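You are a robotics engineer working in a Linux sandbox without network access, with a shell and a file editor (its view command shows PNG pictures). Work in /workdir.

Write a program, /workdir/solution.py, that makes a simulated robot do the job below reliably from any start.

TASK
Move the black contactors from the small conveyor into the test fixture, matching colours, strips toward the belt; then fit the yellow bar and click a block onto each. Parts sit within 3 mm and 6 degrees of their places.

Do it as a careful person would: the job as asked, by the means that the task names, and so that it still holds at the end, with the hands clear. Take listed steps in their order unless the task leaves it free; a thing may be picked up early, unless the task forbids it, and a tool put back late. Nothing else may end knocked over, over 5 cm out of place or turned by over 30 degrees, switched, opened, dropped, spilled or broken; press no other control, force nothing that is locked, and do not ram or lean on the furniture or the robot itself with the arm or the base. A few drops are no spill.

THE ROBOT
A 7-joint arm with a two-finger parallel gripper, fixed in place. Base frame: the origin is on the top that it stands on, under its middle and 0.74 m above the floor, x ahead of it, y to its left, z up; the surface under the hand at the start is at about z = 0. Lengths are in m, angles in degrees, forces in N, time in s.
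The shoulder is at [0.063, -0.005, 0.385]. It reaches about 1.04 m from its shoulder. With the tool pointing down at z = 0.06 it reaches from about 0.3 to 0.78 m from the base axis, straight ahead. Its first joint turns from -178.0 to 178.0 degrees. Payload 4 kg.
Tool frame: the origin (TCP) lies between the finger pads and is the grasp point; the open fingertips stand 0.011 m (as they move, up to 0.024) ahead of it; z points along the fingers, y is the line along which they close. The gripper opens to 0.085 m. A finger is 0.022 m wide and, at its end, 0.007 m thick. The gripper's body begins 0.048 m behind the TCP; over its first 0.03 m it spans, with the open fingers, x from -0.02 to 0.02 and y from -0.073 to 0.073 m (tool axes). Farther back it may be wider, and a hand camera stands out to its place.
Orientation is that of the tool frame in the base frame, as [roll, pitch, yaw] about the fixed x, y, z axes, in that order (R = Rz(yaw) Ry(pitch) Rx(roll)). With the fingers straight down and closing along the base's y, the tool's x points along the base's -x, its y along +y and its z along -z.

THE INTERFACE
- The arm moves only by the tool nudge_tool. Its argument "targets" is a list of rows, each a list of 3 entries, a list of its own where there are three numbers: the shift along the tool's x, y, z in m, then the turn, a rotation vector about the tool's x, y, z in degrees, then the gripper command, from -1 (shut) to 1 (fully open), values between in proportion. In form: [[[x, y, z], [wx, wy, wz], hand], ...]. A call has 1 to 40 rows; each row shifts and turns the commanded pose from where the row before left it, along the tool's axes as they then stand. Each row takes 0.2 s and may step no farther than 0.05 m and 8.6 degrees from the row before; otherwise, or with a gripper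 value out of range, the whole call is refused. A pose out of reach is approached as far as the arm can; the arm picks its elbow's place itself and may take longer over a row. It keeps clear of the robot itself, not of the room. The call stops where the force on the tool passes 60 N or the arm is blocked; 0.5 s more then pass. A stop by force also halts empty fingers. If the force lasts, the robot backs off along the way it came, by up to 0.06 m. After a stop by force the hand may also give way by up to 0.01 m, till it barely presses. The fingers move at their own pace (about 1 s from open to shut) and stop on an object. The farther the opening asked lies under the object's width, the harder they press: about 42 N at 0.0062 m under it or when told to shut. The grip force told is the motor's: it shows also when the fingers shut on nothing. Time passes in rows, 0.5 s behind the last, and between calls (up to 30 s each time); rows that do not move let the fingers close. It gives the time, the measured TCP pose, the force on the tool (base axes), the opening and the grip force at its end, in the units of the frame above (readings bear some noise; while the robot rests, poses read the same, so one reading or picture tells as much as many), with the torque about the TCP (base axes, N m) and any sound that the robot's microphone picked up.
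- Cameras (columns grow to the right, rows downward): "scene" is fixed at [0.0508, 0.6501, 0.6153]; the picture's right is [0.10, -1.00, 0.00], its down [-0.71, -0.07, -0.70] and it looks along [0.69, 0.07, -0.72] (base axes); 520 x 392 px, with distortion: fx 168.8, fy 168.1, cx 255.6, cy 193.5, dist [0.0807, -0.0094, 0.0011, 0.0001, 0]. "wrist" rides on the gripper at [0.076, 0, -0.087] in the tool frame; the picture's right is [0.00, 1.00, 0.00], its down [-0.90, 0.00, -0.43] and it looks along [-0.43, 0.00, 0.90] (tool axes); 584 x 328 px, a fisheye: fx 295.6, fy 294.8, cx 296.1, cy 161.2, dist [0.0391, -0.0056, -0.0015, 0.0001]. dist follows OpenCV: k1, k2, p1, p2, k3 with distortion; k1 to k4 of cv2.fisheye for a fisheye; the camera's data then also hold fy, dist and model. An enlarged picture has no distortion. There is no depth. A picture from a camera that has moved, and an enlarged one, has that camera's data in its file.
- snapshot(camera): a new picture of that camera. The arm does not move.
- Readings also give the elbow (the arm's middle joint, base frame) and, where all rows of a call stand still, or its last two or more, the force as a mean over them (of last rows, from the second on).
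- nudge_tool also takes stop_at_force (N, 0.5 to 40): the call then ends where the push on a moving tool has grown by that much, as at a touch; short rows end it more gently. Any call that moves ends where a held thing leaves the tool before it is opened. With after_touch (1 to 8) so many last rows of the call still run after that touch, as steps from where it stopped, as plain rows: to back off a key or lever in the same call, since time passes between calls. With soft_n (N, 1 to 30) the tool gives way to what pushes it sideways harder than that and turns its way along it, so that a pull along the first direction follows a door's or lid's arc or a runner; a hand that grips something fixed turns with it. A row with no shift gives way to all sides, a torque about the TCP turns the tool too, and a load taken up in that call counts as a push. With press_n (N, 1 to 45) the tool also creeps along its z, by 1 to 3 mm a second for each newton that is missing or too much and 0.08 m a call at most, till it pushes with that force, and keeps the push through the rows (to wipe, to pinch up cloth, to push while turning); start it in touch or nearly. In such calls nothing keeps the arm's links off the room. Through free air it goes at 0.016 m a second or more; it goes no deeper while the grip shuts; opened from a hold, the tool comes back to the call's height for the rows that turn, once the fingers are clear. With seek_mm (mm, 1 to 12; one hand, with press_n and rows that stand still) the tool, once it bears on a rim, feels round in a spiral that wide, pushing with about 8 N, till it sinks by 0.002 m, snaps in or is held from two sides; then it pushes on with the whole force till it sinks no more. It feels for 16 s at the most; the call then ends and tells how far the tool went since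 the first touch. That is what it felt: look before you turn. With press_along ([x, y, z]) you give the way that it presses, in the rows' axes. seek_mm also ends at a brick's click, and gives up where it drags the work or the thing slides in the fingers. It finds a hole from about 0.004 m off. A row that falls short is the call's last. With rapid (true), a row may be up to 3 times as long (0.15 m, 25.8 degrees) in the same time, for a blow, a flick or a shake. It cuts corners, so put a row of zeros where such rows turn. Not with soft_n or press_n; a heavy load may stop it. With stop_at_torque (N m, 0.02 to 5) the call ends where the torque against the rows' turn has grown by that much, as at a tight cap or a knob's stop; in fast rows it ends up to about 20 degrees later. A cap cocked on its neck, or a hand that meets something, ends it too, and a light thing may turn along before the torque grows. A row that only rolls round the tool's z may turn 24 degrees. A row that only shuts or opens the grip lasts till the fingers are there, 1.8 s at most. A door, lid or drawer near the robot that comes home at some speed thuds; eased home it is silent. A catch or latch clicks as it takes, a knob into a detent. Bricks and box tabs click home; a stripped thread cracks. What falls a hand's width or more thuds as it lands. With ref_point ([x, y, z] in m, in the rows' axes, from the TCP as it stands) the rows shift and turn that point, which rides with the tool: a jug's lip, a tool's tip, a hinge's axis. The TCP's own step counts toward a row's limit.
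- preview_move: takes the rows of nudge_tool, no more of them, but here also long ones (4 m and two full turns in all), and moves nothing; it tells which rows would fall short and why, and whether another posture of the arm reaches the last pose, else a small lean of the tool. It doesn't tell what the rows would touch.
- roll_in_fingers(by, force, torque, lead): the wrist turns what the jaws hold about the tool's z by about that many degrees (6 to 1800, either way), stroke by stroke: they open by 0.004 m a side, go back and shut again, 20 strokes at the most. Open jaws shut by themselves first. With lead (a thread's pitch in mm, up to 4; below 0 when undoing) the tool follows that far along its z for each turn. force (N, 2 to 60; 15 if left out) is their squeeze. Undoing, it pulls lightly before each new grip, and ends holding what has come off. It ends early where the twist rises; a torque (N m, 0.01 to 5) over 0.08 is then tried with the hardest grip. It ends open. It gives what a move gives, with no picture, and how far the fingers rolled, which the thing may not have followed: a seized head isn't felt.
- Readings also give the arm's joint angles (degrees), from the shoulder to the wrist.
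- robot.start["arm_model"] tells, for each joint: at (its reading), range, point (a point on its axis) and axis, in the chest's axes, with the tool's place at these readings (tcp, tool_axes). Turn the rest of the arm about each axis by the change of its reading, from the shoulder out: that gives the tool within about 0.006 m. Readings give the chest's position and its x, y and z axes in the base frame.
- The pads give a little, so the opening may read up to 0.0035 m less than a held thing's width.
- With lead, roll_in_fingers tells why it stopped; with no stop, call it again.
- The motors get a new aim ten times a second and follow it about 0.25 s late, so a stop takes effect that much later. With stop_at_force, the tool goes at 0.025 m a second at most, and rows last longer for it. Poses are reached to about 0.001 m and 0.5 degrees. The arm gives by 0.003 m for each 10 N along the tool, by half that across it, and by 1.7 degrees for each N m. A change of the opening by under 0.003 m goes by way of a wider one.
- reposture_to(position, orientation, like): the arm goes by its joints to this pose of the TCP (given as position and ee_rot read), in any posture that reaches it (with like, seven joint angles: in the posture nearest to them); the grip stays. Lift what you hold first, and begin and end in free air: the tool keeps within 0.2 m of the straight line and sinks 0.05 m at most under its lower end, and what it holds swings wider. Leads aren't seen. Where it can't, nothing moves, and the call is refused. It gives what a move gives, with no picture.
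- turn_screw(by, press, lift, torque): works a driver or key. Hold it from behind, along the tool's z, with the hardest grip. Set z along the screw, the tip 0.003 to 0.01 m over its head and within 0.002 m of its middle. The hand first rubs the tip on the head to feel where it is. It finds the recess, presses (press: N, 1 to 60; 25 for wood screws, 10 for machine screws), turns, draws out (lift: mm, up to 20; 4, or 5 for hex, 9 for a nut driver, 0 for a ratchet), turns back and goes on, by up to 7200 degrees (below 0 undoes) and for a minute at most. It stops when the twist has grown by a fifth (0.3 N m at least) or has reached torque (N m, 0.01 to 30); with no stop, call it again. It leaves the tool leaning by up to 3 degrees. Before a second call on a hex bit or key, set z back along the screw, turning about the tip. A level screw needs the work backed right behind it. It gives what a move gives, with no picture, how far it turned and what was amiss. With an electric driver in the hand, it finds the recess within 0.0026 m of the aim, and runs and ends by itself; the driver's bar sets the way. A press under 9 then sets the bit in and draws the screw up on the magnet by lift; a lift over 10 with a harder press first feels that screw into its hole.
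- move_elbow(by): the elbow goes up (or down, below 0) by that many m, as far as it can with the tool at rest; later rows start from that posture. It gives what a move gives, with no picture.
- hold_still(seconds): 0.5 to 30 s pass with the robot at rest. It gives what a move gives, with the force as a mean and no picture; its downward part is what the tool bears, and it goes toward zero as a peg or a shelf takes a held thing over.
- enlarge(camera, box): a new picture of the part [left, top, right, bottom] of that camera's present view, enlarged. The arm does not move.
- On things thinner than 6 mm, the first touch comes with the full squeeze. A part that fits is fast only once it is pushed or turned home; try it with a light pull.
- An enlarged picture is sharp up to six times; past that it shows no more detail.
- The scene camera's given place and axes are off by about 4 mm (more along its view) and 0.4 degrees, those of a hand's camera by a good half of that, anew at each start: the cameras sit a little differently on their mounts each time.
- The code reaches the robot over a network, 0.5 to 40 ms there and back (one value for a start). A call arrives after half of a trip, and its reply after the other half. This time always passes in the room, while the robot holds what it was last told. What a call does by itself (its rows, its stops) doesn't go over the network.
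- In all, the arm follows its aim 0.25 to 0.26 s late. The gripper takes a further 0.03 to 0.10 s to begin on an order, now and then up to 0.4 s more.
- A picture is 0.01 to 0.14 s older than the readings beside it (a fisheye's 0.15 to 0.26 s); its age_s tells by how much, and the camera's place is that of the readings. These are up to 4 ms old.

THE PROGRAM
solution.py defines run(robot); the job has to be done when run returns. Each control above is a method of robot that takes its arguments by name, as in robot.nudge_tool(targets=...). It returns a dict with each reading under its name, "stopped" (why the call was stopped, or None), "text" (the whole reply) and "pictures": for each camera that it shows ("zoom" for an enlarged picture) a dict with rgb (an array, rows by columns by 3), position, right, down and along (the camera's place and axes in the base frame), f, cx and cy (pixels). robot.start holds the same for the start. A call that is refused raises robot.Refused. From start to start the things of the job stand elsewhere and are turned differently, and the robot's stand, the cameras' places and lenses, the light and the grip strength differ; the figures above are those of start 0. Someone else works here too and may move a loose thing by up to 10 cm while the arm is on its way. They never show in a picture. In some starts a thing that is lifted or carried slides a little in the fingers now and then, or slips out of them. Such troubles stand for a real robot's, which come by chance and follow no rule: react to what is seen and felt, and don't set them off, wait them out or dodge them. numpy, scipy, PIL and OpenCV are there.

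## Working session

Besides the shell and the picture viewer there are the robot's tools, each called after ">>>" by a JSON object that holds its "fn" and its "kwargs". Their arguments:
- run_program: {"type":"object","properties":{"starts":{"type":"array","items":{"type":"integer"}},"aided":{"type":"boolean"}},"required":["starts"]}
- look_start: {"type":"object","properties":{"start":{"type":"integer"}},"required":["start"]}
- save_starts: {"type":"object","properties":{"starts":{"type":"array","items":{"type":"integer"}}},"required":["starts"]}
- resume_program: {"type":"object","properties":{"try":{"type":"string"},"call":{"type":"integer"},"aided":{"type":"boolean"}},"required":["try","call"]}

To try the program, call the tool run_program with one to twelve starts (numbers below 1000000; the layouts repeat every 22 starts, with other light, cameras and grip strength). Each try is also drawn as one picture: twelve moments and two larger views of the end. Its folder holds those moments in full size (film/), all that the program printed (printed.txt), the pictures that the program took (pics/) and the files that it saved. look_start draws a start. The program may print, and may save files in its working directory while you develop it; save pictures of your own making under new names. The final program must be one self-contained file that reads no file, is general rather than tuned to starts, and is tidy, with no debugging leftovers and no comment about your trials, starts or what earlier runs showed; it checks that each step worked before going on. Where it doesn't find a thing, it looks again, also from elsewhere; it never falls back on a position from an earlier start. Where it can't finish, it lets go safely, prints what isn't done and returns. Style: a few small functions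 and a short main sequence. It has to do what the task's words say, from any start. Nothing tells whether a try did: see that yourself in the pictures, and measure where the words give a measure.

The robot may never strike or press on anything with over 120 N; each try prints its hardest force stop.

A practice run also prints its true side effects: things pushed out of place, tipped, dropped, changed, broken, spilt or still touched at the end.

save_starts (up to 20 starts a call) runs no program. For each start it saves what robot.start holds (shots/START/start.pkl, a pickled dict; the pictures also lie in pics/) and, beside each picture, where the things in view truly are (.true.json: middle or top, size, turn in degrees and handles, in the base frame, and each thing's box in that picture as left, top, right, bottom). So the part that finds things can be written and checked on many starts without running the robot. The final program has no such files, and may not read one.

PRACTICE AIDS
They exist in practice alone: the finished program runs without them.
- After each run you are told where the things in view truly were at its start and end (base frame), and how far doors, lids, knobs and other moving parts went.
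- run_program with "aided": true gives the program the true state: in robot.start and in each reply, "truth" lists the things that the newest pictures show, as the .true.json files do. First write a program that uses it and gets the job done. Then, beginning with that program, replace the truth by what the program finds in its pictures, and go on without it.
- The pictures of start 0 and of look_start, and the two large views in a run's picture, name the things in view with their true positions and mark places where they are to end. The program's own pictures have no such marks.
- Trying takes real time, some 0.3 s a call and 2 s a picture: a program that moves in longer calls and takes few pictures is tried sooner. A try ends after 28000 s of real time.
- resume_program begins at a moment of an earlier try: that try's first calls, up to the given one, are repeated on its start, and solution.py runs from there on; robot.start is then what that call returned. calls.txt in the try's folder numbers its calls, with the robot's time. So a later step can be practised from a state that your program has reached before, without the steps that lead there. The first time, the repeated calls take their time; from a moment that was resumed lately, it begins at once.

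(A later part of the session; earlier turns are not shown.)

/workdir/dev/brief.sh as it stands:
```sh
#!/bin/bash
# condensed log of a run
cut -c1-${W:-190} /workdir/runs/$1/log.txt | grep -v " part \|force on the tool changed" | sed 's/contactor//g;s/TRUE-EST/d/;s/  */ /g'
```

```bash
cd /workdir && cat dev/src/c_vision.py dev/src/d_arm.py
```

```text
# ---------------------------------------------------------------- vision

CONTRAST = np.array([0.25, 0.35, 0.25, 0.3])  # a step that counts as a full edge, for each channel
RESTING = (30, 30, 0.02, 0.02, 0.02, 20)  # how freely a fit may shift and turn a part that stands on something


class View:
    """A picture of the hand camera, split into the channels of COLOURS."""

    def __init__(self, picture, pose, hand):
        self.lens, self.pose, self.hand = picture, pose, hand
        rgb = picture["rgb"].astype(np.float32)
        bright = rgb[rgb.sum(2) >= np.median(rgb.sum(2))] + 1
        rgb = cv2.GaussianBlur(rgb / np.median(bright / bright.mean(1, keepdims=True), axis=0), (0, 0), 0.7)
        level = rgb.mean(2) + 0.25 * np.percentile(rgb, 90)
        redness = (rgb[..., 0] - rgb[..., 1:].mean(2)) / level
        blueness = (rgb[..., 2] - rgb[..., :2].mean(2)) / level
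        self.channels = (np.dstack([np.log(level), redness, blueness, np.maximum(redness, blueness)]) / CONTRAST).astype(np.float32)

    def project(self, points):
        return project(self.lens, apply(inv(self.pose), points))

    def contains(self, points):
        pixels = self.project(points)
        return np.all((pixels > 2) & (pixels < np.array(self.channels.shape[1::-1]) - 3), axis=-1)

    def sample(self, points):
        """The channels where a grid of points appears."""
        return cv2.remap(self.channels, self.project(points).astype(np.float32), None, cv2.INTER_LINEAR,
                         borderMode=cv2.BORDER_REPLICATE)


def project(lens, points):
    """The pixels of points that are given in the camera's frame."""
    across = norm(points[..., :2], axis=-1, keepdims=True) + 1e-9
    angle = np.minimum(np.arctan2(across, points[..., 2:]), 1.5)
    if lens.get("model") == "fisheye":
        radius = angle * np.polyval([*lens["dist"][::-1], 1], angle ** 2)
    else:
        radius = np.tan(angle)
    return points[..., :2] / across * radius * [lens["f"], lens.get("fy", lens["f"])] + [lens["cx"], lens["cy"]]


def cast(eye, points, things):
    """Where the rays from the eye to the points first meet a thing (1 at the point), and its colour there."""
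    depth, colour = np.full(len(points), np.inf), np.tile(COLOURS["bench"], (len(points), 1))
    rays = (points - eye) / norm(points - eye, axis=1, keepdims=True)
    for thing in things:
        near = np.flatnonzero(norm(np.cross(thing.middle - eye, rays), axis=1) < thing.shape.radius)
        if len(near):
            local = inv(thing.pose)
            hit, shade = thing.shape.cast(apply(local, eye), apply(local, points[near]))
            first = hit < depth[near]
            depth[near[first]], colour[near[first]] = hit[first], shade[first]
    return depth, colour


def outline(thing, eye, others):
    """The edge points of a thing that the eye sees: each with the way across the edge, the channel that
    shows it and the sign of the step in that channel (0 between faces of one colour)."""
    points, directions = thing.shape.edges
    points = apply(thing.pose, points)
    shown = (1 - cast(eye, points, [thing, *others])[0]) * norm(points - eye, axis=1) < 1
    points, across = points[shown], np.cross(directions[shown] @ thing.pose[:3, :3].T, points[shown] - eye)
    across /= norm(across, axis=1, keepdims=True) + 1e-9
    ahead, behind = (cast(eye, points + side * across, [thing, *others])[1] for side in (0.7, -0.7))
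    channel = np.abs(ahead - behind).argmax(1)
    return points, across, channel, np.sign(ahead - behind)[np.arange(len(points)), channel]


def search(shape, view, centre, radius, attitudes, cell, count=1, seen_with=(), clear_of=()):
    """Slides a shape, in each attitude, over the bench round a centre. Gives the poses that match best.

    Some things may be named that are in the picture with it at the centre, and some that leave it no room."""
    half, border = int(radius / cell), int(shape.radius / cell) + 8
    steps = cell * np.arange(-half - border, half + border + 1)
    eye = view.pose[:3, 3]

    @functools.lru_cache(None)
    def plane(z):
        grid = np.stack(np.meshgrid(centre[0] + steps, centre[1] + steps, [z], indexing="ij"), axis=-1)[:, :, 0]
        return cv2.split(cv2.GaussianBlur(view.sample(grid), (0, 0), 0.6))

    def window(point, z, channel):
        i, j = np.clip(np.round((point[:2] - centre[:2]) / cell).astype(int) + border, 0, 2 * border)
        return plane(z)[channel][i:i + 2 * half + 1, j:j + 2 * half + 1]

    best, choice = np.zeros((2 * half + 1,) * 2), np.zeros((2 * half + 1,) * 2, int)
    for index, attitude in enumerate(attitudes):
        points, across, channels, signs = outline(Thing(shape, shift(*centre[:2]) @ attitude), eye, seen_with)
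        chosen = np.flatnonzero(signs)
        chosen = chosen[::1 + len(chosen) // 160]
        score = np.zeros(best.shape, np.float32)
        for i in chosen:
            z = 5 * round(points[i, 2] / 5)
            point = points[i] + (eye - points[i]) * (z - points[i, 2]) / (eye[2] - points[i, 2])
            side = 1.5 * cell * signs[i] * across[i] / (norm(across[i, :2]) + 1e-9)
            score += np.clip(window(point + side, z, channels[i]) - window(point - side, z, channels[i]), -1, 1)
        score /= len(chosen) + 20
        choice[score > best], best = index, np.maximum(score, best)
    offsets = cell * (np.indices(best.shape).reshape(2, -1).T - half)
    middles = np.c_[centre[:2] + offsets, np.full(best.size, apply(attitudes[0], shape.middle)[2])]
    best[clearance(middles, clear_of).reshape(best.shape) < 4] = 0
    matches = []
    for _ in range(count):
        i, j = np.unravel_index(best.argmax(), best.shape)
        place = shift(centre[0] + cell * (i - half), centre[1] + cell * (j - half))
        matches.append(place @ attitudes[choice[i, j]])
        cv2.circle(best, (int(j), int(i)), int(min(20, radius / 4) / cell), -1, -1)
    return matches


def search_in_hand(thing, view, others, pivot, reach, swing):
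    """Slides and turns a thing between the fingers. Gives the poses that match best at their pitch, the best first."""
    steps = np.arange(-reach, reach + 1.0)
    slides = np.array([(x, 0, z) for x in steps for z in steps]) @ pivot[:3, :3].T
    matches = []
    for pitch in np.arange(-swing, swing + 1, 2):
        pose = pivot @ turn(y=pitch) @ inv(pivot) @ thing.pose
        points, across, channels, signs = outline(Thing(thing.shape, pose), view.pose[:3, 3], [view.hand, *others])
        rows = np.arange(len(points))
        ahead, behind = (view.sample((points + side * across)[:, None] + slides)[rows, :, channels] for side in (0.7, -0.7))
        change = np.clip(ahead - behind, -1, 1)
        score = np.where(signs[:, None], signs[:, None] * change, 0.4 * np.abs(change)).mean(0)
        matches.append((score.max(), shift(*slides[score.argmax()]) @ pose))
    return [pose for _, pose in sorted(matches, key=lambda match: -match[0])]


def measure(thing, view, others, reach):
    """Looks across each visible edge point for the real edge. Gives the points, the ways across,
    how far off the edge lies, how clear it is, and whether it was expected to show."""
    points, across, channels, signs = outline(thing, view.pose[:3, 3], [view.hand, *others])
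    inside = view.contains(points)
    points, across, channels, signs = points[inside], across[inside], channels[inside], signs[inside]
    if not len(points):
        return points, across, np.zeros(0), np.zeros(0), signs != 0
    pixel = norm(points - view.pose[:3, 3], axis=1, keepdims=True) / view.lens["f"]
    offsets = np.maximum(reach, 2 * pixel) * np.linspace(-1, 1, 41)
    rows = np.arange(len(points))
    ahead, behind = (view.sample(points[:, None] + (offsets + side * np.maximum(0.4, 1.2 * pixel))[..., None] * across[:, None])
                     [rows, :, channels] for side in (1, -1))
    steps = np.where(signs[:, None], signs[:, None] * (ahead - behind), np.abs(ahead - behind))
    peak = (steps * (1 - 0.3 * np.linspace(-1, 1, 41) ** 2)).argmax(1)
    strength = np.clip(1.5 * steps[rows, peak] - 0.15, 0, 1) * (peak % 40 > 0)
    return points, across, offsets[rows, peak], strength, signs != 0


def leverage(points, across, frame):
    """How a shift and a turn in the axes of a frame carry the points across their edges."""
    across = across @ frame[:3, :3]
    return np.c_[across, np.radians(np.cross(apply(inv(frame), points), across))]


def solve(levers, offsets, weights, slack, moved):
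    """The step that best explains the offsets, heedless of stray ones, when the whole move keeps within its slack."""
    stiffness = np.diag(1 / np.square(slack))
    step = np.zeros(len(slack))
    for scale in (4, 2, 1, 0.5, 0.3):
        weighted = levers.T * weights / (1 + ((offsets - levers @ step) / scale) ** 2)
        step = np.linalg.solve(weighted @ levers + stiffness, weighted @ offsets - stiffness @ moved)
    return step


def fit(thing, views, others, slack=RESTING, frame=None):
    """Moves a thing onto its edges in the views. Gives the share of the expected edges that then match."""
    frame = shift(*thing.middle) if frame is None else frame
    carried, moved = inv(frame) @ thing.pose, np.zeros(6)
    for reach in (3.5, 2.5, 1.5, 1, 1):
        readings = [measure(thing, view, others, reach) for view in views]
        points, across, offsets, strength, expected = (np.concatenate(column) for column in zip(*readings))
        step = solve(leverage(points, across, frame), offsets, strength * np.where(expected, 1, 0.25), slack, moved)
        frame, moved = nudged(frame, step), moved + step
        thing.pose = frame @ carried
    tolerance = max(0.8, 1.2 * norm(thing.middle - views[0].pose[:3, 3]) / views[0].lens["f"])
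    return np.sum(strength * expected * (np.abs(offsets) < tolerance)) / (expected.sum() + 15)


def best_fit(shape, poses, views, others, *options):
    """Fits a shape from each of the poses. Gives the best match and its pose."""
    things = [Thing(shape, pose) for pose in poses]
    qualities = [fit(thing, views, others, *options) for thing in things]
    return max(qualities), things[np.argmax(qualities)].pose


def calibrate(fixture, views):
    """Refines the fixture's pose together with how the camera sits on the hand. Gives both: that as a correction."""
    slack, moved, mount = (*RESTING, 3, 3, 3, 0.4, 0.4, 0.4), np.zeros(12), np.eye(4)
    for reach in (5, 4, 2.5, 1.5, 1, 0.7, 0.7):
        readings = []
        for view in views:
            points, across, offsets, strength, expected = measure(
                Thing(MARKINGS, fixture), view, [Thing(FIXTURE, fixture)], reach)
            levers = np.c_[leverage(points, across, fixture), -leverage(points, across, view.pose)]
            readings.append((levers, offsets, 10 * strength * expected))
        step = solve(*(np.concatenate(column) for column in zip(*readings)), slack, moved)
        fixture, mount, moved = nudged(fixture, step[:6]), nudged(mount, step[6:]), moved + step
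        for view in views:
            view.pose = nudged(view.pose, step[6:])
    return fixture, mount


def headings(step, span=360, around=0):
    return [turn(z=around + angle) for angle in np.arange(-span / 2, span / 2, step)]


# ---------------------------------------------------------------- arm

SHOULDER, WRIST = np.array([60, 0, 385]), 309.5
DOWN = turn(x=180)
OPEN = 85


def posture(pose):
    """A tool pose in the arm's terms: the wrist's bearing and radius, the TCP's height, two leans and the twist."""
    wrist = apply(pose, [0, 0, -WRIST]) - SHOULDER
    local = turn(z=-bearing(wrist)) @ pose
    lean = np.array([local[1, 2], -local[0, 2]])
    lean *= tilt(local @ DOWN) / (norm(lean) + 1e-9)
    return np.array([bearing(wrist), norm(wrist[:2]), pose[2, 3], *lean, bearing((turn(*-lean) @ local)[:, 0])])


def tool_pose(azimuth, radius, height, lean_x, lean_y, twist):
    attitude = turn(z=azimuth) @ turn(lean_x, lean_y) @ turn(z=twist) @ DOWN
    wrist = apply(shift(*SHOULDER) @ turn(z=azimuth), [radius, 0, 0])
    return shift(*(wrist + WRIST * attitude[:3, 2])[:2], height) @ attitude


def sweep(start, end):
    """The tool poses on the way from one posture to another, a row apart."""
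    first, last = tool_pose(*start), tool_pose(*end)
    arc = np.radians(abs(end[0] - start[0])) * max(start[1], end[1])
    count = int(max(norm(last[:3, 3] - first[:3, 3]) / 30, arc / 30, np.abs(end - start)[[0, 3, 4, 5]].sum() / 8)) + 1
    return [tool_pose(*step) for step in np.linspace(start, end, count + 1)[1:]]


def strain(pose):
    """How near a tool pose takes the arm to its limits; infinite beyond them."""
    stretch, twist = norm(apply(pose, [0, 0, -WRIST]) - SHOULDER), abs(posture(pose)[5])
    if not 255 < stretch < 720 or twist > 170:
        return np.inf
    return max(0, stretch - 690, 285 - stretch) + max(0, twist - 120) / 3


class Arm:
    """Moves the tool, works the fingers and takes pictures."""

    def __init__(self, robot):
        self.robot, self.opening = robot, OPEN
        self.holds = None  # the gap between the fingers while they hold a part
        self.read(robot.start)
        self.lens = robot.start["pictures"]["wrist"]
        camera = shift(*1000 * np.asarray(self.lens["position"]))
        camera[:3, :3] = Rotation.from_matrix(np.c_[self.lens["right"], self.lens["down"], self.lens["along"]]).as_matrix()
        self.camera = inv(self.pose) @ camera

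    def read(self, reply):
        self.reading, self.gap, self.pose = reply, 1000 * reply["finger_gap"], shift(*1000 * np.asarray(reply["position"]))
        self.pose[:3, :3] = Rotation.from_euler("xyz", reply["ee_rot"], degrees=True).as_matrix()

    def follow(self, path, rest=4, **options):
        """Runs through the poses and comes to rest. Tells whether that went through without a stop."""
        steps = [inv(a) @ b for a, b in zip([self.pose, *path], path)] + [np.eye(4)] * rest
        rows = [[(step[:3, 3] / 1000).tolist(), rotvec(step).tolist(), 2 * self.opening / OPEN - 1] for step in steps]
        for first in range(0, len(rows), 40):
            self.read(self.robot.nudge_tool(targets=rows[first:first + 40], **options))
            if self.holds and abs(self.gap - self.holds) > 4:
                raise Trouble("a part slipped out of the fingers")
            if self.reading["stopped"]:
                return False
        return True

    def move(self, goal, pace=20, **options):
        """Goes straight to a pose, by rows of at most that many mm."""
        start = self.pose
        step = np.r_[(inv(start) @ goal)[:3, 3], rotvec(inv(start) @ goal)]
        count = int(max(norm(step[:3]) / pace, norm(step[3:]) / 5)) + 1
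        return self.follow([nudged(start, step * (row + 1) / count) for row in range(count)], **options)

    def slide(self, way, pace=20, **options):
        """Shifts the tool by a vector in the base frame, which leaves its attitude exactly as it is."""
        return self.move(shift(*way) @ self.pose, pace, **options)

    def align(self, goal, radius):
        """Moves to a pose, and again while the tool is so turned that it matters at that distance from it."""
        for _ in range(5):
            if not self.move(goal) or radius * np.radians(norm(rotvec(inv(goal) @ self.pose))) < 0.9:
                return

    def grip(self, opening):
        self.opening = min(opening, OPEN)
        self.follow([], rest=2)

    def look(self, points=None):
        """Takes a picture with the hand camera, enlarged round the points if there are any."""
        if points is None:
            picture = self.robot.snapshot(camera="wrist")["pictures"]["wrist"]
        else:
            pixels = project(self.lens, apply(inv(self.pose @ self.camera), points))
            size = np.array(self.lens["rgb"].shape[1::-1])
            half = np.clip(np.ptp(pixels, axis=0) / 2 + 15, 50, size / 2)
            middle = np.clip((pixels.min(0) + pixels.max(0)) / 2, half, size - half)
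            frame = [int(edge) for edge in (*middle - half, *middle + half)]
            picture = self.robot.enlarge(camera="wrist", box=frame)["pictures"]["zoom"]
        return View(picture, self.pose @ self.camera, Thing(hand(round(self.gap)), self.pose))
```

```bash
cd /workdir && cat dev/src/e_cell.py dev/src/f_survey.py dev/src/g_skills.py dev/src/z_dev.py
```

```text
# ---------------------------------------------------------------- workplace

MARGIN = 14  # the clearance kept on the way between places
BACK = 60  # how far back from a grasp the hand looks at the part


class Cell:
    """The arm and what is known of the things round it."""

    def __init__(self, robot):
        self.arm = Arm(robot)
        self.fixture, self.fixed, self.parts = None, [Thing(STAND, np.eye(4))], []
        self.held, self.in_hand = None, None

    def set_fixture(self, pose):
        self.fixture = pose
        self.fixed[1:] = Thing(FIXTURE, pose), Thing(CONVEYOR, pose), Thing(LEAFLET, pose @ LEAFLET_POSE)

    def others(self, part=None):
        return self.fixed + [other for other in self.parts if other is not part]

    def room(self, body, poses, part=None):
        """The least clearance of the points of a body in any of the poses, from everything but one part."""
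        return min(clearance(apply(pose, body), self.others(part)).min() for pose in poses)

    def travel(self, goal):
        """Rises as far as needed, swings over to the goal and comes down to it."""
        arm = self.arm
        body = hand(round(arm.gap)).skin
        if self.held:
            body = np.vstack([body, apply(self.in_hand, self.held.shape.skin)])
        start, end = posture(arm.pose), posture(goal)
        roll = arm.reading["joint angles"][6]
        start[5] = roll + wrap(start[5] - roll)
        routes = []
        for height in max(start[2], end[2]) + np.arange(0, 200, 15):
            up, over = (np.r_[corner[:2], height, corner[3:]] for corner in (start, end))
            room = self.room(body, [tool_pose(*up), *sweep(up, over)], self.held)
            routes.append((room, up, over))
            if room >= MARGIN:
                break
        room, up, over = max(routes, key=lambda route: route[0])
        if room < 3:
            raise Trouble("there is no free way for the hand")
        legs = sweep(start, up), sweep(up, over), sweep(over, end)
        if not arm.follow([pose for leg in legs for pose in (*leg, leg[-1])]):
            raise Trouble(f"the arm was stopped: {arm.reading['stopped']}")

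    def view(self, target, distance, facing, points=None):
        """Looks down on a point from a distance, with the camera facing about the given bearing."""
        radial = turn(z=bearing(target - SHOULDER))
        options = []
        for lean, swing in itertools.product(range(-40, 41, 10), range(-60, 61, 15)):
            pose = (shift(*target) @ radial @ turn(y=lean) @ inv(radial) @ turn(z=facing + swing + 180)
                    @ DOWN @ shift(z=-distance))
            options.append((strain(pose) + abs(lean) + abs(swing), pose))
        for cost, pose in sorted(options, key=lambda option: option[0]):
            if cost < np.inf and self.room(hand(OPEN).skin, [pose]) > MARGIN:
                self.travel(pose)
                return self.arm.look(points)
        raise Trouble("there is no place to look from")

    def view_station(self, x, y, z, distance, facing, points=None):
        """The same, for a point and a bearing in the fixture's frame."""
        return self.view(apply(self.fixture, [x, y, z]), distance, bearing(self.fixture[:, 0]) + facing, points)

# ---------------------------------------------------------------- survey

GOOD = 0.5  # the share of matching edges from which a part counts as seen


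def scan(cell):
    """Pictures of the bench: first from where the arm stands, then from round its base."""
    yield cell.arm.look()
    here = posture(cell.arm.pose)[0]
    for azimuth in sorted(range(-80, 81, 32), key=lambda azimuth: abs(azimuth - here)):
        cell.travel(tool_pose(azimuth, 440, 340, 0, 0, 100 * np.sign(posture(cell.arm.pose)[5])))
        yield cell.arm.look()


def find_fixture(cell):
    """Finds the row of pockets, makes sure of it from above and measures it."""
    for view in scan(cell):
        below = view.pose[:3, 3] - 1.2 * view.pose[:3, 2] * view.pose[2, 3] / view.pose[2, 2]
        row = Thing(ROW, search(ROW, view, below, 340, headings(3, 180), 3)[0])
        if fit(row, [view], []) < 0.25 or not 350 < norm(row.middle[:2]) < 800:
            continue
        across = bearing(row.pose[:, 0] * np.sign(row.pose[:3, 0] @ row.middle))
        view = cell.view(row.middle, 280, across)
        guesses = [search(ROW, view, row.middle, 220, headings(1, 8, across + side), 2)[0] for side in (0, 180)]
        quality, pose = max((best_fit(MARKINGS, [guess], [view], [Thing(FIXTURE, guess)]) for guess in guesses),
                            key=lambda match: match[0])
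        log('  fixture', quality, pose)
        if quality > 0.4:
            cell.set_fixture(pose)
            return
    raise Trouble("the fixture was not found")


def calibrate_on_fixture(cell):
    """Measures the fixture and the camera's mount from several sides. Gives each pocket's kind of contactor."""
    views = []
    for y, half, distance, facing in ((0, 170, 230, 0), (105, 70, 120, -30), (70, 90, 70, -180), (-70, 90, 70, -250),
                                      (-105, 70, 140, -110)):
        corners = apply(cell.fixture, list(itertools.product((-55, 25), (y - half, y + half), [FLOOR])))
        views.append(cell.view_station(-25, y, FLOOR, distance, facing, corners))
    fixture, correction = calibrate(cell.fixture, views)
    cell.arm.camera = cell.arm.camera @ correction
    cell.set_fixture(fixture)
    kinds = []
    for y in POCKETS:
        ends = apply(fixture, [[(x, y + side, FLOOR) for x in (-49, -46, -43) for side in (-19, -16, 16, 19)]])
        _, redness, blueness, _ = views[0].sample(ends).mean((0, 1))
        kinds.append(RED if redness > blueness else BLUE)
    return kinds


def look_closely(cell, part):
    """An enlarged picture of a part, or of the middle of a long one."""
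    return cell.arm.look(apply(part.pose, part.shape.corners.clip(-90, 90)))


def refine(cell, part, others, span):
    """Measures an upright part that is about where it was thought, turned within the span. Tells whether it is there."""
    view, yaw = look_closely(cell, part), bearing(part.pose[:, 0])
    attitudes = [shift(z=part.pose[2, 3]) @ heading for heading in headings(max(2, span / 36), span, yaw)]
    poses = search(part.shape, view, part.pose[:3, 3], 12, attitudes, 0.8, 2, seen_with=[view.hand, *others])
    quality, pose = best_fit(part.shape, [part.pose, *poses], [view], others)
    log('   refine', part.kind.name, quality, pose, view=view, thing=Thing(part.shape, pose), others=others)
    if quality > GOOD:
        part.pose = pose
    return quality > GOOD


def detect(cell, kinds, view, centres, radius, attitudes, lost=None):
    """Yields the unknown parts of those kinds that the picture shows round the centres, the best match first."""
    matches, others = [], cell.others(lost)
    for kind, centre in itertools.product(kinds, centres):
        for pose in search(kind.shape, view, centre, radius, attitudes, 1.5, 3 if kind is BLOCK else 1, clear_of=others):
            match = Part(kind, pose)
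            matches.append((fit(match, [view], others), match))
    checked = []
    for quality, match in sorted(matches, key=lambda match: -match[0]):
        if quality > 0.25 and len(checked) < 9 and clearance(match.middle[None], others + checked)[0] > 8:
            checked.append(match)
            if refine(cell, match, cell.others(lost), 180 if match.kind is BLOCK else 12):
                yield match


def find_parts(cell, kinds, count, places, radius, attitudes, viewpoints):
    """Looks from one viewpoint after the other until that many parts of those kinds are known."""
    centres = apply(cell.fixture, [(x, y, 0) for x, y in places])
    for viewpoint in viewpoints:
        for part in detect(cell, kinds, cell.view_station(*viewpoint), centres, radius, attitudes):
            cell.parts.append(part)
            if sum(part.kind in kinds for part in cell.parts) == count:
                return


def survey(cell):
    """Finds the contactors on the belt, and the bar and the blocks on the bench."""
    yaw = bearing(cell.fixture[:, 0])
    on_belt = [shift(z=BELT) @ heading for side in (0, 180) for heading in headings(6, 36, yaw + side)]
    find_parts(cell, (RED, BLUE), len(POCKETS), [(130, y) for y in range(-210, 240, 60)], 32, on_belt,
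               [(110, 0, BELT, 220, 0), (130, -120, BELT, 200, -90), (130, 120, BELT, 200, -90)])
    find_parts(cell, (BAR,), 1, [(-150, 0)], 130, headings(1.5, 180),
               [(-140, 0, 0, 280, 0), (-140, 0, 0, 280, -180)])
    find_parts(cell, (BLOCK,), len(POCKETS), list(itertools.product(range(-240, 241, 120), range(-420, -100, 120))), 62,
               headings(10, 180), [(-20, -270, 0, 290, -90), (-130, -250, 0, 220, -200), (90, -310, 0, 220, -30)])

# ---------------------------------------------------------------- handling

RELEASE = 6  # how much wider than a part the fingers open to let it go
# Ways to fit the hand into a tight spot: their cost, the fingers' play round the part, a sideways and an upward shift.
SQUEEZES = ((0, 12, 0, 0), (15, 6, 0, 0), (25, 6, 0, 3), (30, 6, 6, 0), (30, 6, -6, 0), (50, 6, 11, 2), (50, 6, -11, 2))


@dataclass
class Plan:
    cost: float
    width: float = 0
    opening: float = 0
    grasp: np.ndarray = None  # the tool's pose in the part's frame
    seat: np.ndarray = None


def grasps(kind):
    """The ways to grip a part: its width, and the tool's pose in its frame."""
    for (closing, width), side, lean in itertools.product(kind.widths.items(), (0, 180), range(-180, 180, 5)):
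        yield width, (shift(z=kind.pivot) @ turn(z=closing + side) @ turn(y=lean) @ DOWN
                      @ shift(z=kind.depth - fingertip(width)))


def effort(pose, near):
    """How awkward it is for the arm to work at a pose and to get there from one near it."""
    lean = tilt(pose @ DOWN)
    return lean + strain(pose) + strain(near) if lean < 51 else np.inf


def crowding(room):
    return 8 * max(0, 7 - room) if room > 0.5 else np.inf


def plan(cell, part, seats):
    """The easiest way to take a part to one of the seats."""
    options = []
    for index, (width, grasp) in enumerate(grasps(part.kind)):
        cost = effort(part.pose @ grasp, part.pose @ grasp @ shift(z=-BACK)) + 2 * (max(part.kind.widths.values()) - width)
        for seat in [seat @ turn(z=spin) for seat in seats for spin in part.kind.turns if cost < np.inf]:
            options.append((cost + effort(seat @ grasp, shift(z=BACK) @ seat @ grasp), index, width, grasp, seat))
    best, at_part = Plan(np.inf), {}
    for cost, index, width, plain, seat in sorted(options, key=lambda option: option[0]):
        for extra, play, aside, up in SQUEEZES:
            if cost + extra >= best.cost:
                break
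            grasp = plain @ shift(aside, 0, -up)
            if (index, extra, aside) not in at_part:
                at_part[index, extra, aside] = crowding(room_to_pick(cell, part, grasp, width, width + play))
            total = cost + extra + at_part[index, extra, aside]
            if total < best.cost:
                total += crowding(cell.room(hand(width + RELEASE).skin, [seat @ grasp], part))
            if total < best.cost:
                best = Plan(total, width, width + play, grasp, seat)
    return best


def room_to_pick(cell, part, grasp, width, opening):
    """The clearance that the hand has while it takes a part out along its fingers."""
    pose = part.pose @ grasp
    room = cell.room(hand(opening).skin, [pose @ shift(z=fingertip(width) - fingertip(opening))], part)
    if room > 0:
        way_out = [pose @ shift(z=-back) for back in (15, 35, BACK)]
        room = min(room, cell.room(hand(opening).skin, way_out, part),
                   cell.room(apply(inv(grasp), part.shape.skin), way_out, part) + 7)
    return room


def relocate(cell, part):
    """Looks for a part that is no longer where it was."""
    for facing in (-90, -200, 0):
        view = cell.view(part.middle, 220, bearing(cell.fixture[:, 0]) + facing)
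        step, span = 1.5 if part.kind is BAR else 8, 360 / len(part.kind.turns)
        attitudes = [shift(z=part.pose[2, 3]) @ heading for heading in headings(step, span)]
        centres = [part.middle + (x, y, 0) for x in (-80, 0, 80) for y in (-80, 0, 80)]
        for match in detect(cell, [part.kind], view, centres, 42, attitudes, part):
            part.pose = match.pose
            return
    raise Trouble(f"a {part.kind.name} was not found")


def pick(cell, part, seats):
    """Takes up a part with a grasp that suits one of the seats. Gives that seat."""
    arm = cell.arm
    for _ in range(5):
        way = plan(cell, part, seats)
        cost, width, grasp, seat = way.cost, way.width, way.grasp, way.seat
        if cost == np.inf:
            raise Trouble(f"a {part.kind.name} cannot be gripped where it is")
        log('  plan', part.kind.name, cost, width, tilt(part.pose @ grasp @ DOWN), posture(part.pose @ grasp)[5], posture(seat @ grasp)[5])
        arm.opening, before = way.opening, part.pose
        cell.travel(part.pose @ grasp @ shift(z=-BACK))
        if not refine(cell, part, cell.others(part), 12):
            relocate(cell, part)
        elif apart(before, part.pose, part.shape.corners.clip(-30, 30)) < 4:
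            break
    else:
        raise Trouble(f"a {part.kind.name} does not stay in place")
    goal = part.pose @ grasp
    arm.move(goal @ shift(z=-40), rest=2)
    if not arm.slide((goal - arm.pose)[:3, 3], pace=5, rest=2, stop_at_force=8):
        arm.move(goal @ shift(z=-BACK))
        raise Trouble(f"the fingers met something on their way to a {part.kind.name}")
    arm.grip(0)
    log('  gripped', arm.gap, inv(goal) @ arm.pose)
    if abs(arm.gap - width) > 4:
        arm.grip(way.opening)
        arm.move(goal @ shift(z=-BACK))
        raise Trouble(f"the fingers missed a {part.kind.name}")
    cell.held, cell.in_hand, arm.holds = part, inv(arm.pose) @ part.pose, arm.gap
    cell.in_hand[1, 3] = inv(grasp)[1, 3]
    arm.move(arm.pose @ shift(z=-BACK), pace=12)
    return seat


def measure_in_hand(cell):
    """Measures how the part sits between the fingers."""
    arm, part = cell.arm, cell.held
    part.pose = arm.pose @ cell.in_hand
    view, others, pivot = look_closely(cell, part), cell.others(part), arm.pose @ shift(z=12)
    for reach, swing in ((8, 10), (20, 40)):
        poses = [part.pose, *search_in_hand(part, view, others, pivot, reach, swing)[:5]]
        quality, pose = best_fit(part.shape, poses, [view], others, (10, 1, 10, 0.3, 10, 0.5), pivot)
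        log('  in hand', part.kind.name, quality, inv(pivot) @ pose @ inv(part.pose) @ pivot, view=view, thing=Thing(part.shape, pose), others=others)
        if quality > GOOD:
            cell.in_hand = inv(arm.pose) @ pose
            return
    raise Trouble(f"the {part.kind.name} is not seen between the fingers")


def press_in(cell, seat):
    """Lowers the held part until it bears. Tells whether it went all the way into its seat."""
    arm, height = cell.arm, np.inf
    for _ in range(4):
        arm.slide((0, 0, seat[2, 3] - (arm.pose @ cell.in_hand)[2, 3] - 14), pace=2.5, rest=0, stop_at_force=14)
        before, height = height, (arm.pose @ cell.in_hand)[2, 3] - seat[2, 3]
        log('  down', inv(seat) @ arm.pose @ cell.in_hand, arm.reading['wrist_force'], arm.reading.get('heard'), arm.gap)
        if height < 1.5 or before - height < 1:
            break
    return height < 1.5


def place(cell, seat):
    """Sets the held part down in a seat and lets it go."""
    arm, part, width = cell.arm, cell.held, cell.arm.gap
    cell.travel(shift(z=part.kind.hover + 10) @ seat @ inv(cell.in_hand))
    for _ in range(3):
        measure_in_hand(cell)
        arm.align(shift(z=part.kind.hover) @ seat @ inv(cell.in_hand), part.shape.radius)
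        log('  hover', inv(seat) @ arm.pose @ cell.in_hand)
        arm.slide((*(seat - arm.pose @ cell.in_hand)[:2, 3], 0), rest=0)
        if press_in(cell, seat):
            break
        arm.move(shift(z=part.kind.hover + 5) @ seat @ inv(cell.in_hand), pace=8)
    else:
        raise Trouble(f"a {part.kind.name} does not go into its place")
    arm.holds = None
    arm.grip(width + RELEASE + 0.5)
    cell.held, part.pose = None, seat
    arm.move(shift(z=BACK) @ arm.pose, pace=15)
    refine(cell, part, cell.others(part), 12)
    log('  placed', inv(seat) @ part.pose)


def transfer(cell, part, seats):
    try:
        seat = pick(cell, part, seats)
        place(cell, seat)
        return seat
    except Trouble as trouble:
        log('TROUBLE', trouble, cell.arm.pose)
        print('TROUBLE', trouble)
        arm = cell.arm
        where = arm.pose[:3, 3] * [1, 1, 0] + [0, 0, 30]
        arm.holds, cell.held = None, None
        arm.grip(max(arm.gap + 8, 30)); arm.slide((0, 0, 50)); arm.slide((0, 0, 10))
        arm.opening = OPEN
        cell.parts.remove(part)
        for facing in (-90, -190):
            view = cell.view(where, 200, bearing(cell.fixture[:, 0]) + facing)
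            log('   lost', [(x['name'][:4], x['centre'], x['yaw'], x['tilt']) for x in _TRUTH if norm(np.array(x['centre'][:2]) * 1000 - where[:2]) < 90], view=view, thing=part)
        return seats[0]


def run(robot):
    cell = Cell(robot)
    find_fixture(cell)
    kinds = calibrate_on_fixture(cell)
    log('fixture', cell.fixture, cell.arm.camera, [kind.name for kind in kinds])
    survey(cell)
    for part in cell.parts:
        log('part', part.kind.name, part.pose)
    pockets = {y: kind for y, kind in zip(POCKETS, kinds)}
    for part in sorted((part for part in cell.parts if part.kind in (RED, BLUE)), key=lambda part: norm(part.middle)):
        y = max(y for y in pockets if pockets[y] is part.kind)
        del pockets[y]
        transfer(cell, part, [cell.fixture @ shift(0, y, FLOOR)])
    bar = next(part for part in cell.parts if part.kind is BAR)
    transfer(cell, bar, [cell.fixture @ BAR_SEAT])
    seats = [cell.fixture @ shift(0, y, FLOOR) @ BLOCK_SEAT for y in POCKETS]
    blocks = [part for part in cell.parts if part.kind is BLOCK]
    for part in sorted(blocks, key=lambda block: -np.nan_to_num(plan(cell, block, seats).cost, posinf=-1)):
        seat = transfer(cell, part, seats)
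        seats = [other for other in seats if norm(other[:3, 3] - seat[:3, 3]) > 1]
    cell.view_station(0, 0, 0, 260, 0)

# ---------------------------------------------------------------- development harness
import pickle as _pk, time as _tm, traceback as _tb
_TRUTH = []
_LOG = open('log.txt', 'w'); _N = [0]; _T0 = _tm.time(); _CALLS = [0]


def _fmt(v):
    if isinstance(v, np.ndarray) and v.shape == (4, 4):
        return '<%.1f %.1f %.1f | %.1f %.1f %.1f>' % (*v[:3, 3], *rotvec(v))
    return '%.2f' % v if isinstance(v, (float, np.floating)) else str(v)


def log(*values, view=None, thing=None, others=()):
    tag = ''
    if view is not None and thing is not None:
        im = (255 * (view.lens['rgb'] / 255) ** 0.65).astype(np.uint8)
        P, A, O, S, E = measure(thing, view, others, 1)
        for uv, o, s, e in zip(view.project(P), O, S, E):
            col = ((0, 255, 0) if s > 0.3 and abs(o) < 0.8 else (255, 0, 0)) if e else (0, 200, 255)
            cv2.circle(im, tuple(np.round(uv * 16).astype(int)), 20, col, -1, cv2.LINE_AA, 4)
        _N[0] += 1; tag = ' [o%03d]' % _N[0]
        if _TRUTH:
            x = min(_TRUTH, key=lambda x: norm(np.array(x['centre']) * 1000 - thing.middle))
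            tag += ' TRUE-EST %s dyaw %.1f tilt %s/%.1f' % ((np.array(x['centre']) * 1000 - thing.middle).round(1), (x['yaw'] + 90 - bearing(thing.pose[:, 0]) + 90) % 180 - 90, x['tilt'], tilt(thing.pose))
        cv2.imwrite('o%03d.jpg' % _N[0], im[..., ::-1])
    print('c%d t%d' % (_CALLS[0], _tm.time() - _T0), *map(_fmt, values), tag, file=_LOG, flush=True)


class _Spy:
    def __init__(self, robot):
        self._r, self.start, self.Refused = robot, robot.start, robot.Refused

    def __getattr__(self, name):
        def call(**kw):
            r = getattr(self._r, name)(**kw); _CALLS[0] += 1
            if r.get('stopped') or r.get('heard'):
                log('    !', name, str(r.get('stopped'))[:70], r.get('heard'), r.get('position'), r.get('finger_gap'), r.get('wrist_force'))
            if name in ('snapshot', 'enlarge'):
                _TRUTH[:] = r.get('truth') or []
                _pk.dump({k: v for k, v in r.items() if k != 'text'}, open('v%03d.pkl' % _CALLS[0], 'wb'))
            j = r.get('joint angles')
            if j is not None:
                print(_CALLS[0], name, r.get('time'), r.get('position'), r.get('ee_rot'), j, r.get('finger_gap'), r.get('wrist_force'), file=_JOINTS, flush=True)
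            return r
        return call


_JOINTS = open('joints.txt', 'w')
_run = run


def run(robot):
    try:
        _run(_Spy(robot))
    except Exception:
        log(_tb.format_exc()); print(_tb.format_exc()[-500:])
    log('end')
```

```bash
cd /workdir && ls runs && dev/brief.sh 015_start0 | sed -n 1,200p
```

```text
002_start1
003_start0
004_start0
005_start0
006_start0
007_start0
008_start0
008_start3
009_start0
010_start0
011_start0
012_start0
013_start0
013_start2
014_start0
015_start0
015_start1
c3 t15 fixture 0.68 <286.2 536.2 0.0 | -0.0 0.0 -0.2> 
c13 t34 fixture <290.2 538.1 0.0 | 0.0 0.0 -0.0> <73.0 1.2 -85.7 | -20.0 -20.1 88.2> ['blue ', 'red ', 'red ', 'blue ', 'red '] 
c16 t51 refine red 0.88 <419.7 423.3 60.0 | 0.0 -0.0 -1.8> [o001] d [ 0.3 -0.3 0.5] dyaw 0.8 tilt 0/0.0
c17 t54 refine blue 0.85 <419.6 341.3 60.0 | 0.0 0.0 0.6> [o002] d [ 0.4 -0.3 0.5] dyaw 0.4 tilt 0/0.0
c18 t57 refine red 0.86 <419.1 705.9 60.0 | 0.0 -0.0 176.9> [o003] d [-0.1 -0.9 0.5] dyaw 0.1 tilt 0/0.0
c19 t59 refine blue 0.86 <420.8 496.3 60.0 | 0.0 -0.0 -174.4> [o004] d [ 0.2 -0.3 0.5] dyaw 0.4 tilt 0/0.0
c24 t91 refine red 0.85 <423.6 566.6 60.0 | 0.0 -0.0 0.3> [o005] d [0.4 0.4 0.5] dyaw 0.7 tilt 0/0.0
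c27 t102 refine bar 0.89 <146.6 510.9 -0.0 | -0.0 -0.0 3.9> [o006] d [0.4 0.1 0.6] dyaw 0.1 tilt 0/0.0
c30 t122 refine block 0.71 <303.1 181.3 -0.0 | 0.0 -0.0 -3.4> [o007] d [-0.1 -0.3 -0.5] dyaw 0.4 tilt 0/0.0
c31 t126 refine block 0.74 <360.8 261.5 -0.0 | 0.0 0.0 -80.6> [o008] d [-0.8 0.5 -0.5] dyaw -0.4 tilt 0/0.0
c32 t129 refine block 0.72 <219.0 249.3 -0.0 | 0.0 -0.0 7.2> [o009] d [ 0. -0.3 -0.5] dyaw -0.2 tilt 0/0.0
c33 t132 refine block 0.27 <493.1 45.2 0.0 | -0.0 0.0 37.5> [o010] d [-190.1 135.8 -0.5] dyaw -40.5 tilt 0/0.0
c34 t134 refine block 0.33 <453.7 73.6 -0.0 | -0.0 0.0 -64.3> [o011] d [-150.7 107.4 -0.5] dyaw 61.3 tilt 0/0.0
c35 t138 refine block 0.60 <213.0 329.5 -0.0 | 0.0 0.0 33.8> [o012] d [-0. 0.5 -0.5] dyaw 0.2 tilt 0/0.0
c38 t158 refine block 0.46 <76.1 157.2 0.0 | -0.0 0.0 -0.0> [o013] d [142.9 91.8 -0.5] dyaw 7.0 tilt 0/0.0
c39 t159 refine block 0.40 <72.0 190.2 0.0 | -0.0 0.0 -89.9> [o014] d [147. 58.8 -0.5] dyaw -83.1 tilt 0/0.0
c42 t178 refine block 0.44 <286.3 254.3 -0.0 | -0.0 0.0 -66.6> [o015] d [-0.3 0.7 -0.5] dyaw 89.6 tilt 0/0.0
c43 t181 refine block 0.15 <545.0 284.6 -0.0 | 0.0 0.0 -90.6> [o016] d [-125. 56.4 78.5] dyaw -88.4 tilt 0/0.0
c43 t181 plan blue 0.04 58 0.00 47.08 20.73 
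c45 t186 refine blue 0.72 <420.0 341.2 60.0 | -0.0 0.0 0.7> [o017] d [ 0. -0.2 0.5] dyaw 0.3 tilt 0/0.0
c48 t189 gripped 57.50 <0.3 0.0 0.2 | 0.2 0.2 0.1> 
c51 t198 in hand blue 0.75 <-0.4 0.0 0.1 | -0.0 -0.3 -0.0> [o018] d [0. 1. 0.8] dyaw -0.2 tilt 0/0.4
c52 t201 hover <0.3 1.6 15.7 | 0.0 0.1 -0.3> 
c54 t203 down <0.0 0.2 8.2 | -0.1 0.1 -0.3> [-0.1, -1.9, -0.8] None 57.50 
c55 t204 down <0.0 0.2 8.1 | 0.0 0.1 -0.3> [-0.8, -2.0, -0.1] None 57.50 
c57 t209 in hand blue 0.71 <0.1 0.0 -0.1 | -0.0 0.1 -0.0> [o019] d [-0.1 0.7 0.9] dyaw 0.2 tilt 0/0.2
c58 t211 hover <0.7 -0.2 15.7 | -0.3 0.0 0.3> 
c60 t213 down <0.0 -0.2 -0.2 | -0.3 -0.1 0.2> [-0.9, -2.0, 0.5] None 57.50 
c63 t217 refine blue 0.79 <290.2 608.4 10.0 | 0.0 0.0 0.0> [o020] d [-0.2 -0.3 0.5] dyaw -0.0 tilt 0/0.0
c63 t217 placed <-0.1 0.3 -0.0 | -0.0 0.0 0.1> 
c63 t217 plan red 10.99 58 5.00 40.38 19.48 
c65 t224 refine red 0.84 <419.9 423.0 60.0 | -0.0 -0.0 -1.6> [o021] d [0.1 0. 0.5] dyaw 0.6 tilt 0/0.0
c68 t227 gripped 57.80 <-1.8 -0.2 0.3 | -0.3 0.1 0.0> 
c71 t236 in hand red 0.77 <0.1 -0.1 -0.3 | 0.0 -0.6 0.0> [o022] d [ 0.3 -0.3 0.5] dyaw 0.1 tilt 0/0.5
c72 t239 hover <-0.3 -1.2 15.3 | -0.1 0.4 -0.0> 
c74 t241 down <0.3 0.0 7.7 | -0.1 0.2 -0.0> [-0.6, -1.5, -2.5] None 57.80 
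c75 t242 down <-0.2 0.3 0.4 | -0.2 0.2 -0.0> [-1.3, -1.9, -0.7] None 57.80 
c78 t246 refine red 0.82 <290.1 678.6 10.1 | 0.0 0.0 -0.1> [o023] d [-0.1 0.4 0.4] dyaw 0.1 tilt 0/0.0
c78 t246 placed <-0.1 0.5 -0.0 | -0.0 -0.0 -0.1> 
c78 t246 plan blue 12.30 58 0.00 -138.39 30.03 
c80 t251 refine blue 0.85 <420.7 496.4 60.0 | 0.0 0.0 -174.4> [o024] d [ 0.3 -0.4 0.5] dyaw 0.4 tilt 0/0.0
c83 t254 gripped 57.60 <0.5 0.3 0.8 | 0.1 0.0 0.1> 
c86 t264 in hand blue 0.74 <-0.6 -0.0 -0.0 | -0.1 -0.4 0.1> [o025] d [-0.1 0.4 0.1] dyaw 0.0 tilt 0/0.6
c87 t266 hover <-1.1 -1.2 15.8 | -0.0 0.1 -0.0> 
c89 t268 down <0.1 -0.0 0.3 | -0.4 -0.1 -0.0> [-0.5, -1.3, 0.6] None 57.60 
c92 t271 refine blue 0.72 <290.2 398.3 9.9 | -0.0 0.0 -0.1> [o026] d [-0.2 0.7 0.6] dyaw 0.1 tilt 0/0.0
c92 t271 placed <0.0 0.2 -0.0 | -0.0 -0.0 -0.1> 
c92 t271 plan red 5.89 58 0.00 33.02 23.15 
c94 t275 refine red 0.76 <423.7 566.5 60.0 | -0.0 0.0 0.4> [o027] d [0.3 0.5 0.5] dyaw 0.6 tilt 0/0.0
c97 t277 gripped 57.40 <-0.7 0.2 -1.0 | 0.0 0.1 -0.1> 
c100 t284 in hand red 0.74 <0.2 0.1 -0.3 | -0.0 -0.6 0.2> [o028] d [0.3 0.9 0.8] dyaw 0.3 tilt 0/0.6
c101 t286 hover <0.7 -0.3 15.6 | 0.1 -0.1 -0.3> 
c103 t288 down <0.4 0.4 8.8 | 0.2 0.1 -0.2> [-0.4, -1.6, -0.1] None 57.40 
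c104 t288 down <0.3 -0.1 8.3 | 0.1 0.1 -0.2> [-1.0, -1.3, 0.1] None 57.40 
c106 t293 in hand red 0.75 <0.1 -0.0 -0.3 | 0.0 -0.1 0.1> [o029] d [-0.1 0.4 -0.2] dyaw -0.0 tilt 1/0.0
c107 t294 hover <-0.1 0.4 16.7 | -0.1 -0.0 0.1> 
c109 t297 down <-0.7 -0.2 0.6 | -0.3 -0.1 -0.0> [-0.2, -1.1, 0.1] None 57.40 
c112 t300 refine red 0.86 <289.4 538.6 10.0 | 0.0 0.0 -0.1> [o030] d [-0.4 0.4 0.5] dyaw 0.1 tilt 0/0.0
c112 t300 placed <-0.7 0.5 -0.0 | -0.0 -0.0 -0.1> 
c112 t300 plan red 76.02 58 20.00 -152.54 21.76 
c114 t305 refine red 0.81 <418.5 705.0 60.0 | 0.0 -0.0 176.6> [o031] d [0.5 0. 0.5] dyaw 0.4 tilt 0/0.0
c117 t308 gripped 57.60 <0.3 0.3 -0.1 | -0.1 -0.2 0.0> 
c118 t309 ! nudge_tool stopped in row 10: the held thing left the tool; the commanded pose is None [0.4173, 0.6824, 0.1554] 0.00 [-0.2, -0.3, -0.2] 
c123 t315 lost [('mini', [0.438, 0.706, 0.097], 81.0, 12)] [o032] d [19.5 1. 6.5] dyaw -5.6 tilt 12/0.0
c125 t317 lost [('mini', [0.438, 0.706, 0.097], 81.0, 12)] [o033] d [19.5 1. 6.5] dyaw -5.6 tilt 12/0.0
c125 t318 plan bar 55.94 12 0.00 13.51 21.13 
c127 t323 refine bar 0.78 <147.0 511.6 -0.0 | -0.0 -0.0 3.9> [o034] d [-0. -0.6 0.6] dyaw 0.1 tilt 0/0.0
c130 t326 gripped 11.30 <-1.4 0.1 0.0 | 0.2 -0.1 -0.2> 
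c133 t332 in hand bar 0.75 <-0.8 0.2 1.1 | -0.0 -2.5 -0.2> [o035] d [0.2 1.2 2.6] dyaw -0.4 tilt 0/2.4
c135 t334 hover <0.1 0.3 25.0 | 0.2 -0.0 -0.1> 
c137 t336 down <-0.6 0.4 -2.0 | -0.1 -0.0 -0.0> [-0.1, -0.8, 0.0] None 10.40 
c140 t340 refine bar 0.77 <267.5 539.8 55.0 | -0.0 -0.0 0.1> [o036] d [-0.5 -0.8 -0.4] dyaw -0.1 tilt 0/0.0
c140 t340 placed <-0.5 1.7 -0.0 | -0.0 -0.0 0.1> 
c140 t344 plan block 46.07 28 10.00 -36.39 33.97 
c142 t349 refine block 0.71 <360.5 261.6 -0.0 | 0.0 -0.0 -80.4> [o037] d [-0.5 0.4 -0.5] dyaw -0.6 tilt 0/0.0
c145 t352 gripped 27.80 <-0.9 0.2 0.0 | 0.2 -0.2 0.1> 
c148 t360 in hand block 0.77 <-0.1 0.1 0.9 | -0.0 -0.5 0.0> [o038] d [ 0.1 -0.1 0.1] dyaw 0.0 tilt 0/0.4
c149 t361 hover <0.2 -0.4 9.8 | -0.4 -0.2 0.0> 
c151 t363 down <0.1 -0.0 -0.5 | -0.4 -0.1 0.0> [-0.7, -1.0, 0.8] snap 27.80 
c154 t367 refine block 0.86 <290.3 398.4 66.9 | -0.0 -0.0 -0.2> [o039] d [-0.3 -0.4 -0.4] dyaw 0.2 tilt 0/0.0
c154 t367 placed <0.1 0.3 -0.0 | -0.0 -0.0 -0.2> 
c154 t367 plan block 0.04 36 0.00 -40.17 -63.82 
c156 t371 refine block 0.81 <302.7 181.3 -0.0 | 0.0 -0.0 -3.4> [o040] d [ 0.3 -0.3 -0.5] dyaw 0.4 tilt 0/0.0
c159 t374 gripped 36.00 <1.2 0.2 -0.9 | -0.0 -0.1 -0.1> 
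c162 t380 in hand block 0.85 <-1.6 0.1 4.2 | 0.0 2.4 -0.0> [o041] d [1.6 0.5 2.1] dyaw 0.1 tilt 1/2.5
c163 t382 hover <-0.5 0.8 10.5 | -0.0 -0.0 -0.1> 
c165 t384 down <-0.4 -0.3 -13.4 | -0.1 -0.0 -0.1> [-0.1, 0.0, -0.4] None 36.00 
c168 t388 refine block 0.31 <299.9 466.9 67.0 | -0.0 -0.0 -1.1> [o042] d [ -9.9 -0.9 -57.5] dyaw 8.1 tilt 0/0.0
c168 t388 placed <-0.0 0.0 0.0 | -0.0 -0.0 0.0> 
c168 t388 plan block 0.04 36 0.00 -31.28 -69.27 
c170 t393 refine block 0.81 <212.8 329.6 -0.0 | 0.0 -0.0 33.8> [o043] d [ 0.2 0.4 -0.5] dyaw 0.2 tilt 0/0.0
c173 t395 gripped 36.00 <-2.3 0.5 0.4 | -0.0 -0.0 -0.1> 
c176 t403 in hand block 0.85 <-1.5 0.1 2.5 | 0.0 1.2 -0.0> [o044] d [ 1. -0.3 1.5] dyaw -0.0 tilt 0/1.3
c177 t405 hover <0.6 -0.2 10.0 | 0.1 -0.0 0.1> 
c179 t407 down <-0.4 -0.7 -1.8 | -0.0 -0.1 0.0> [-1.9, 0.1, 2.8] snap 36.00 
c182 t411 refine block 0.82 <290.0 607.3 67.0 | 0.0 0.0 -0.1> [o045] d [-0. 0.7 -0.5] dyaw 0.1 tilt 0/0.0
c182 t411 placed <-0.2 -0.7 0.0 | -0.0 0.0 -0.1> 
c182 t411 plan block 5.92 36 0.00 -50.23 -66.85 
c184 t415 refine block 0.78 <219.2 249.0 -0.0 | 0.0 -0.0 7.3> [o046] d [-0.2 -0. -0.5] dyaw -0.3 tilt 0/0.0
c187 t417 gripped 36.00 <-1.1 -0.6 -0.3 | -0.1 0.0 -0.1> 
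c190 t424 in hand block 0.85 <-1.7 0.0 4.8 | 0.0 0.9 -0.1> [o047] d [ 1.4 -0.1 2.4] dyaw -0.1 tilt 1/0.7
c191 t426 hover <0.7 0.7 9.8 | -0.0 -0.2 0.1> 
c193 t429 down <0.7 -0.1 1.8 | 0.1 -0.5 0.0> [0.6, 0.1, 1.8] snap 36.00 
c194 t430 down <0.5 0.1 1.9 | -0.1 -0.3 -0.3> [-0.1, -1.6, 2.3] None 36.00 
c196 t434 in hand block 0.80 <0.9 0.1 2.4 | -0.0 -2.9 -0.0> [o048] d [ 1.2 -0.1 0.3] dyaw -0.4 tilt 2/3.1
c197 t436 hover <0.7 -0.8 9.1 | -0.2 -0.1 -0.1> 
c199 t438 down <-0.8 -0.2 -1.3 | -0.3 0.3 -0.1> [-1.6, -0.3, 0.7] None 36.00 
c202 t441 refine block 0.84 <290.3 537.5 67.0 | 0.0 0.0 -0.0> [o049] d [-0.3 0.5 -0.5] dyaw 0.0 tilt 0/0.0
c202 t441 placed <0.1 -0.6 0.0 | -0.0 0.0 -0.0> 
c204 t445 end 
```

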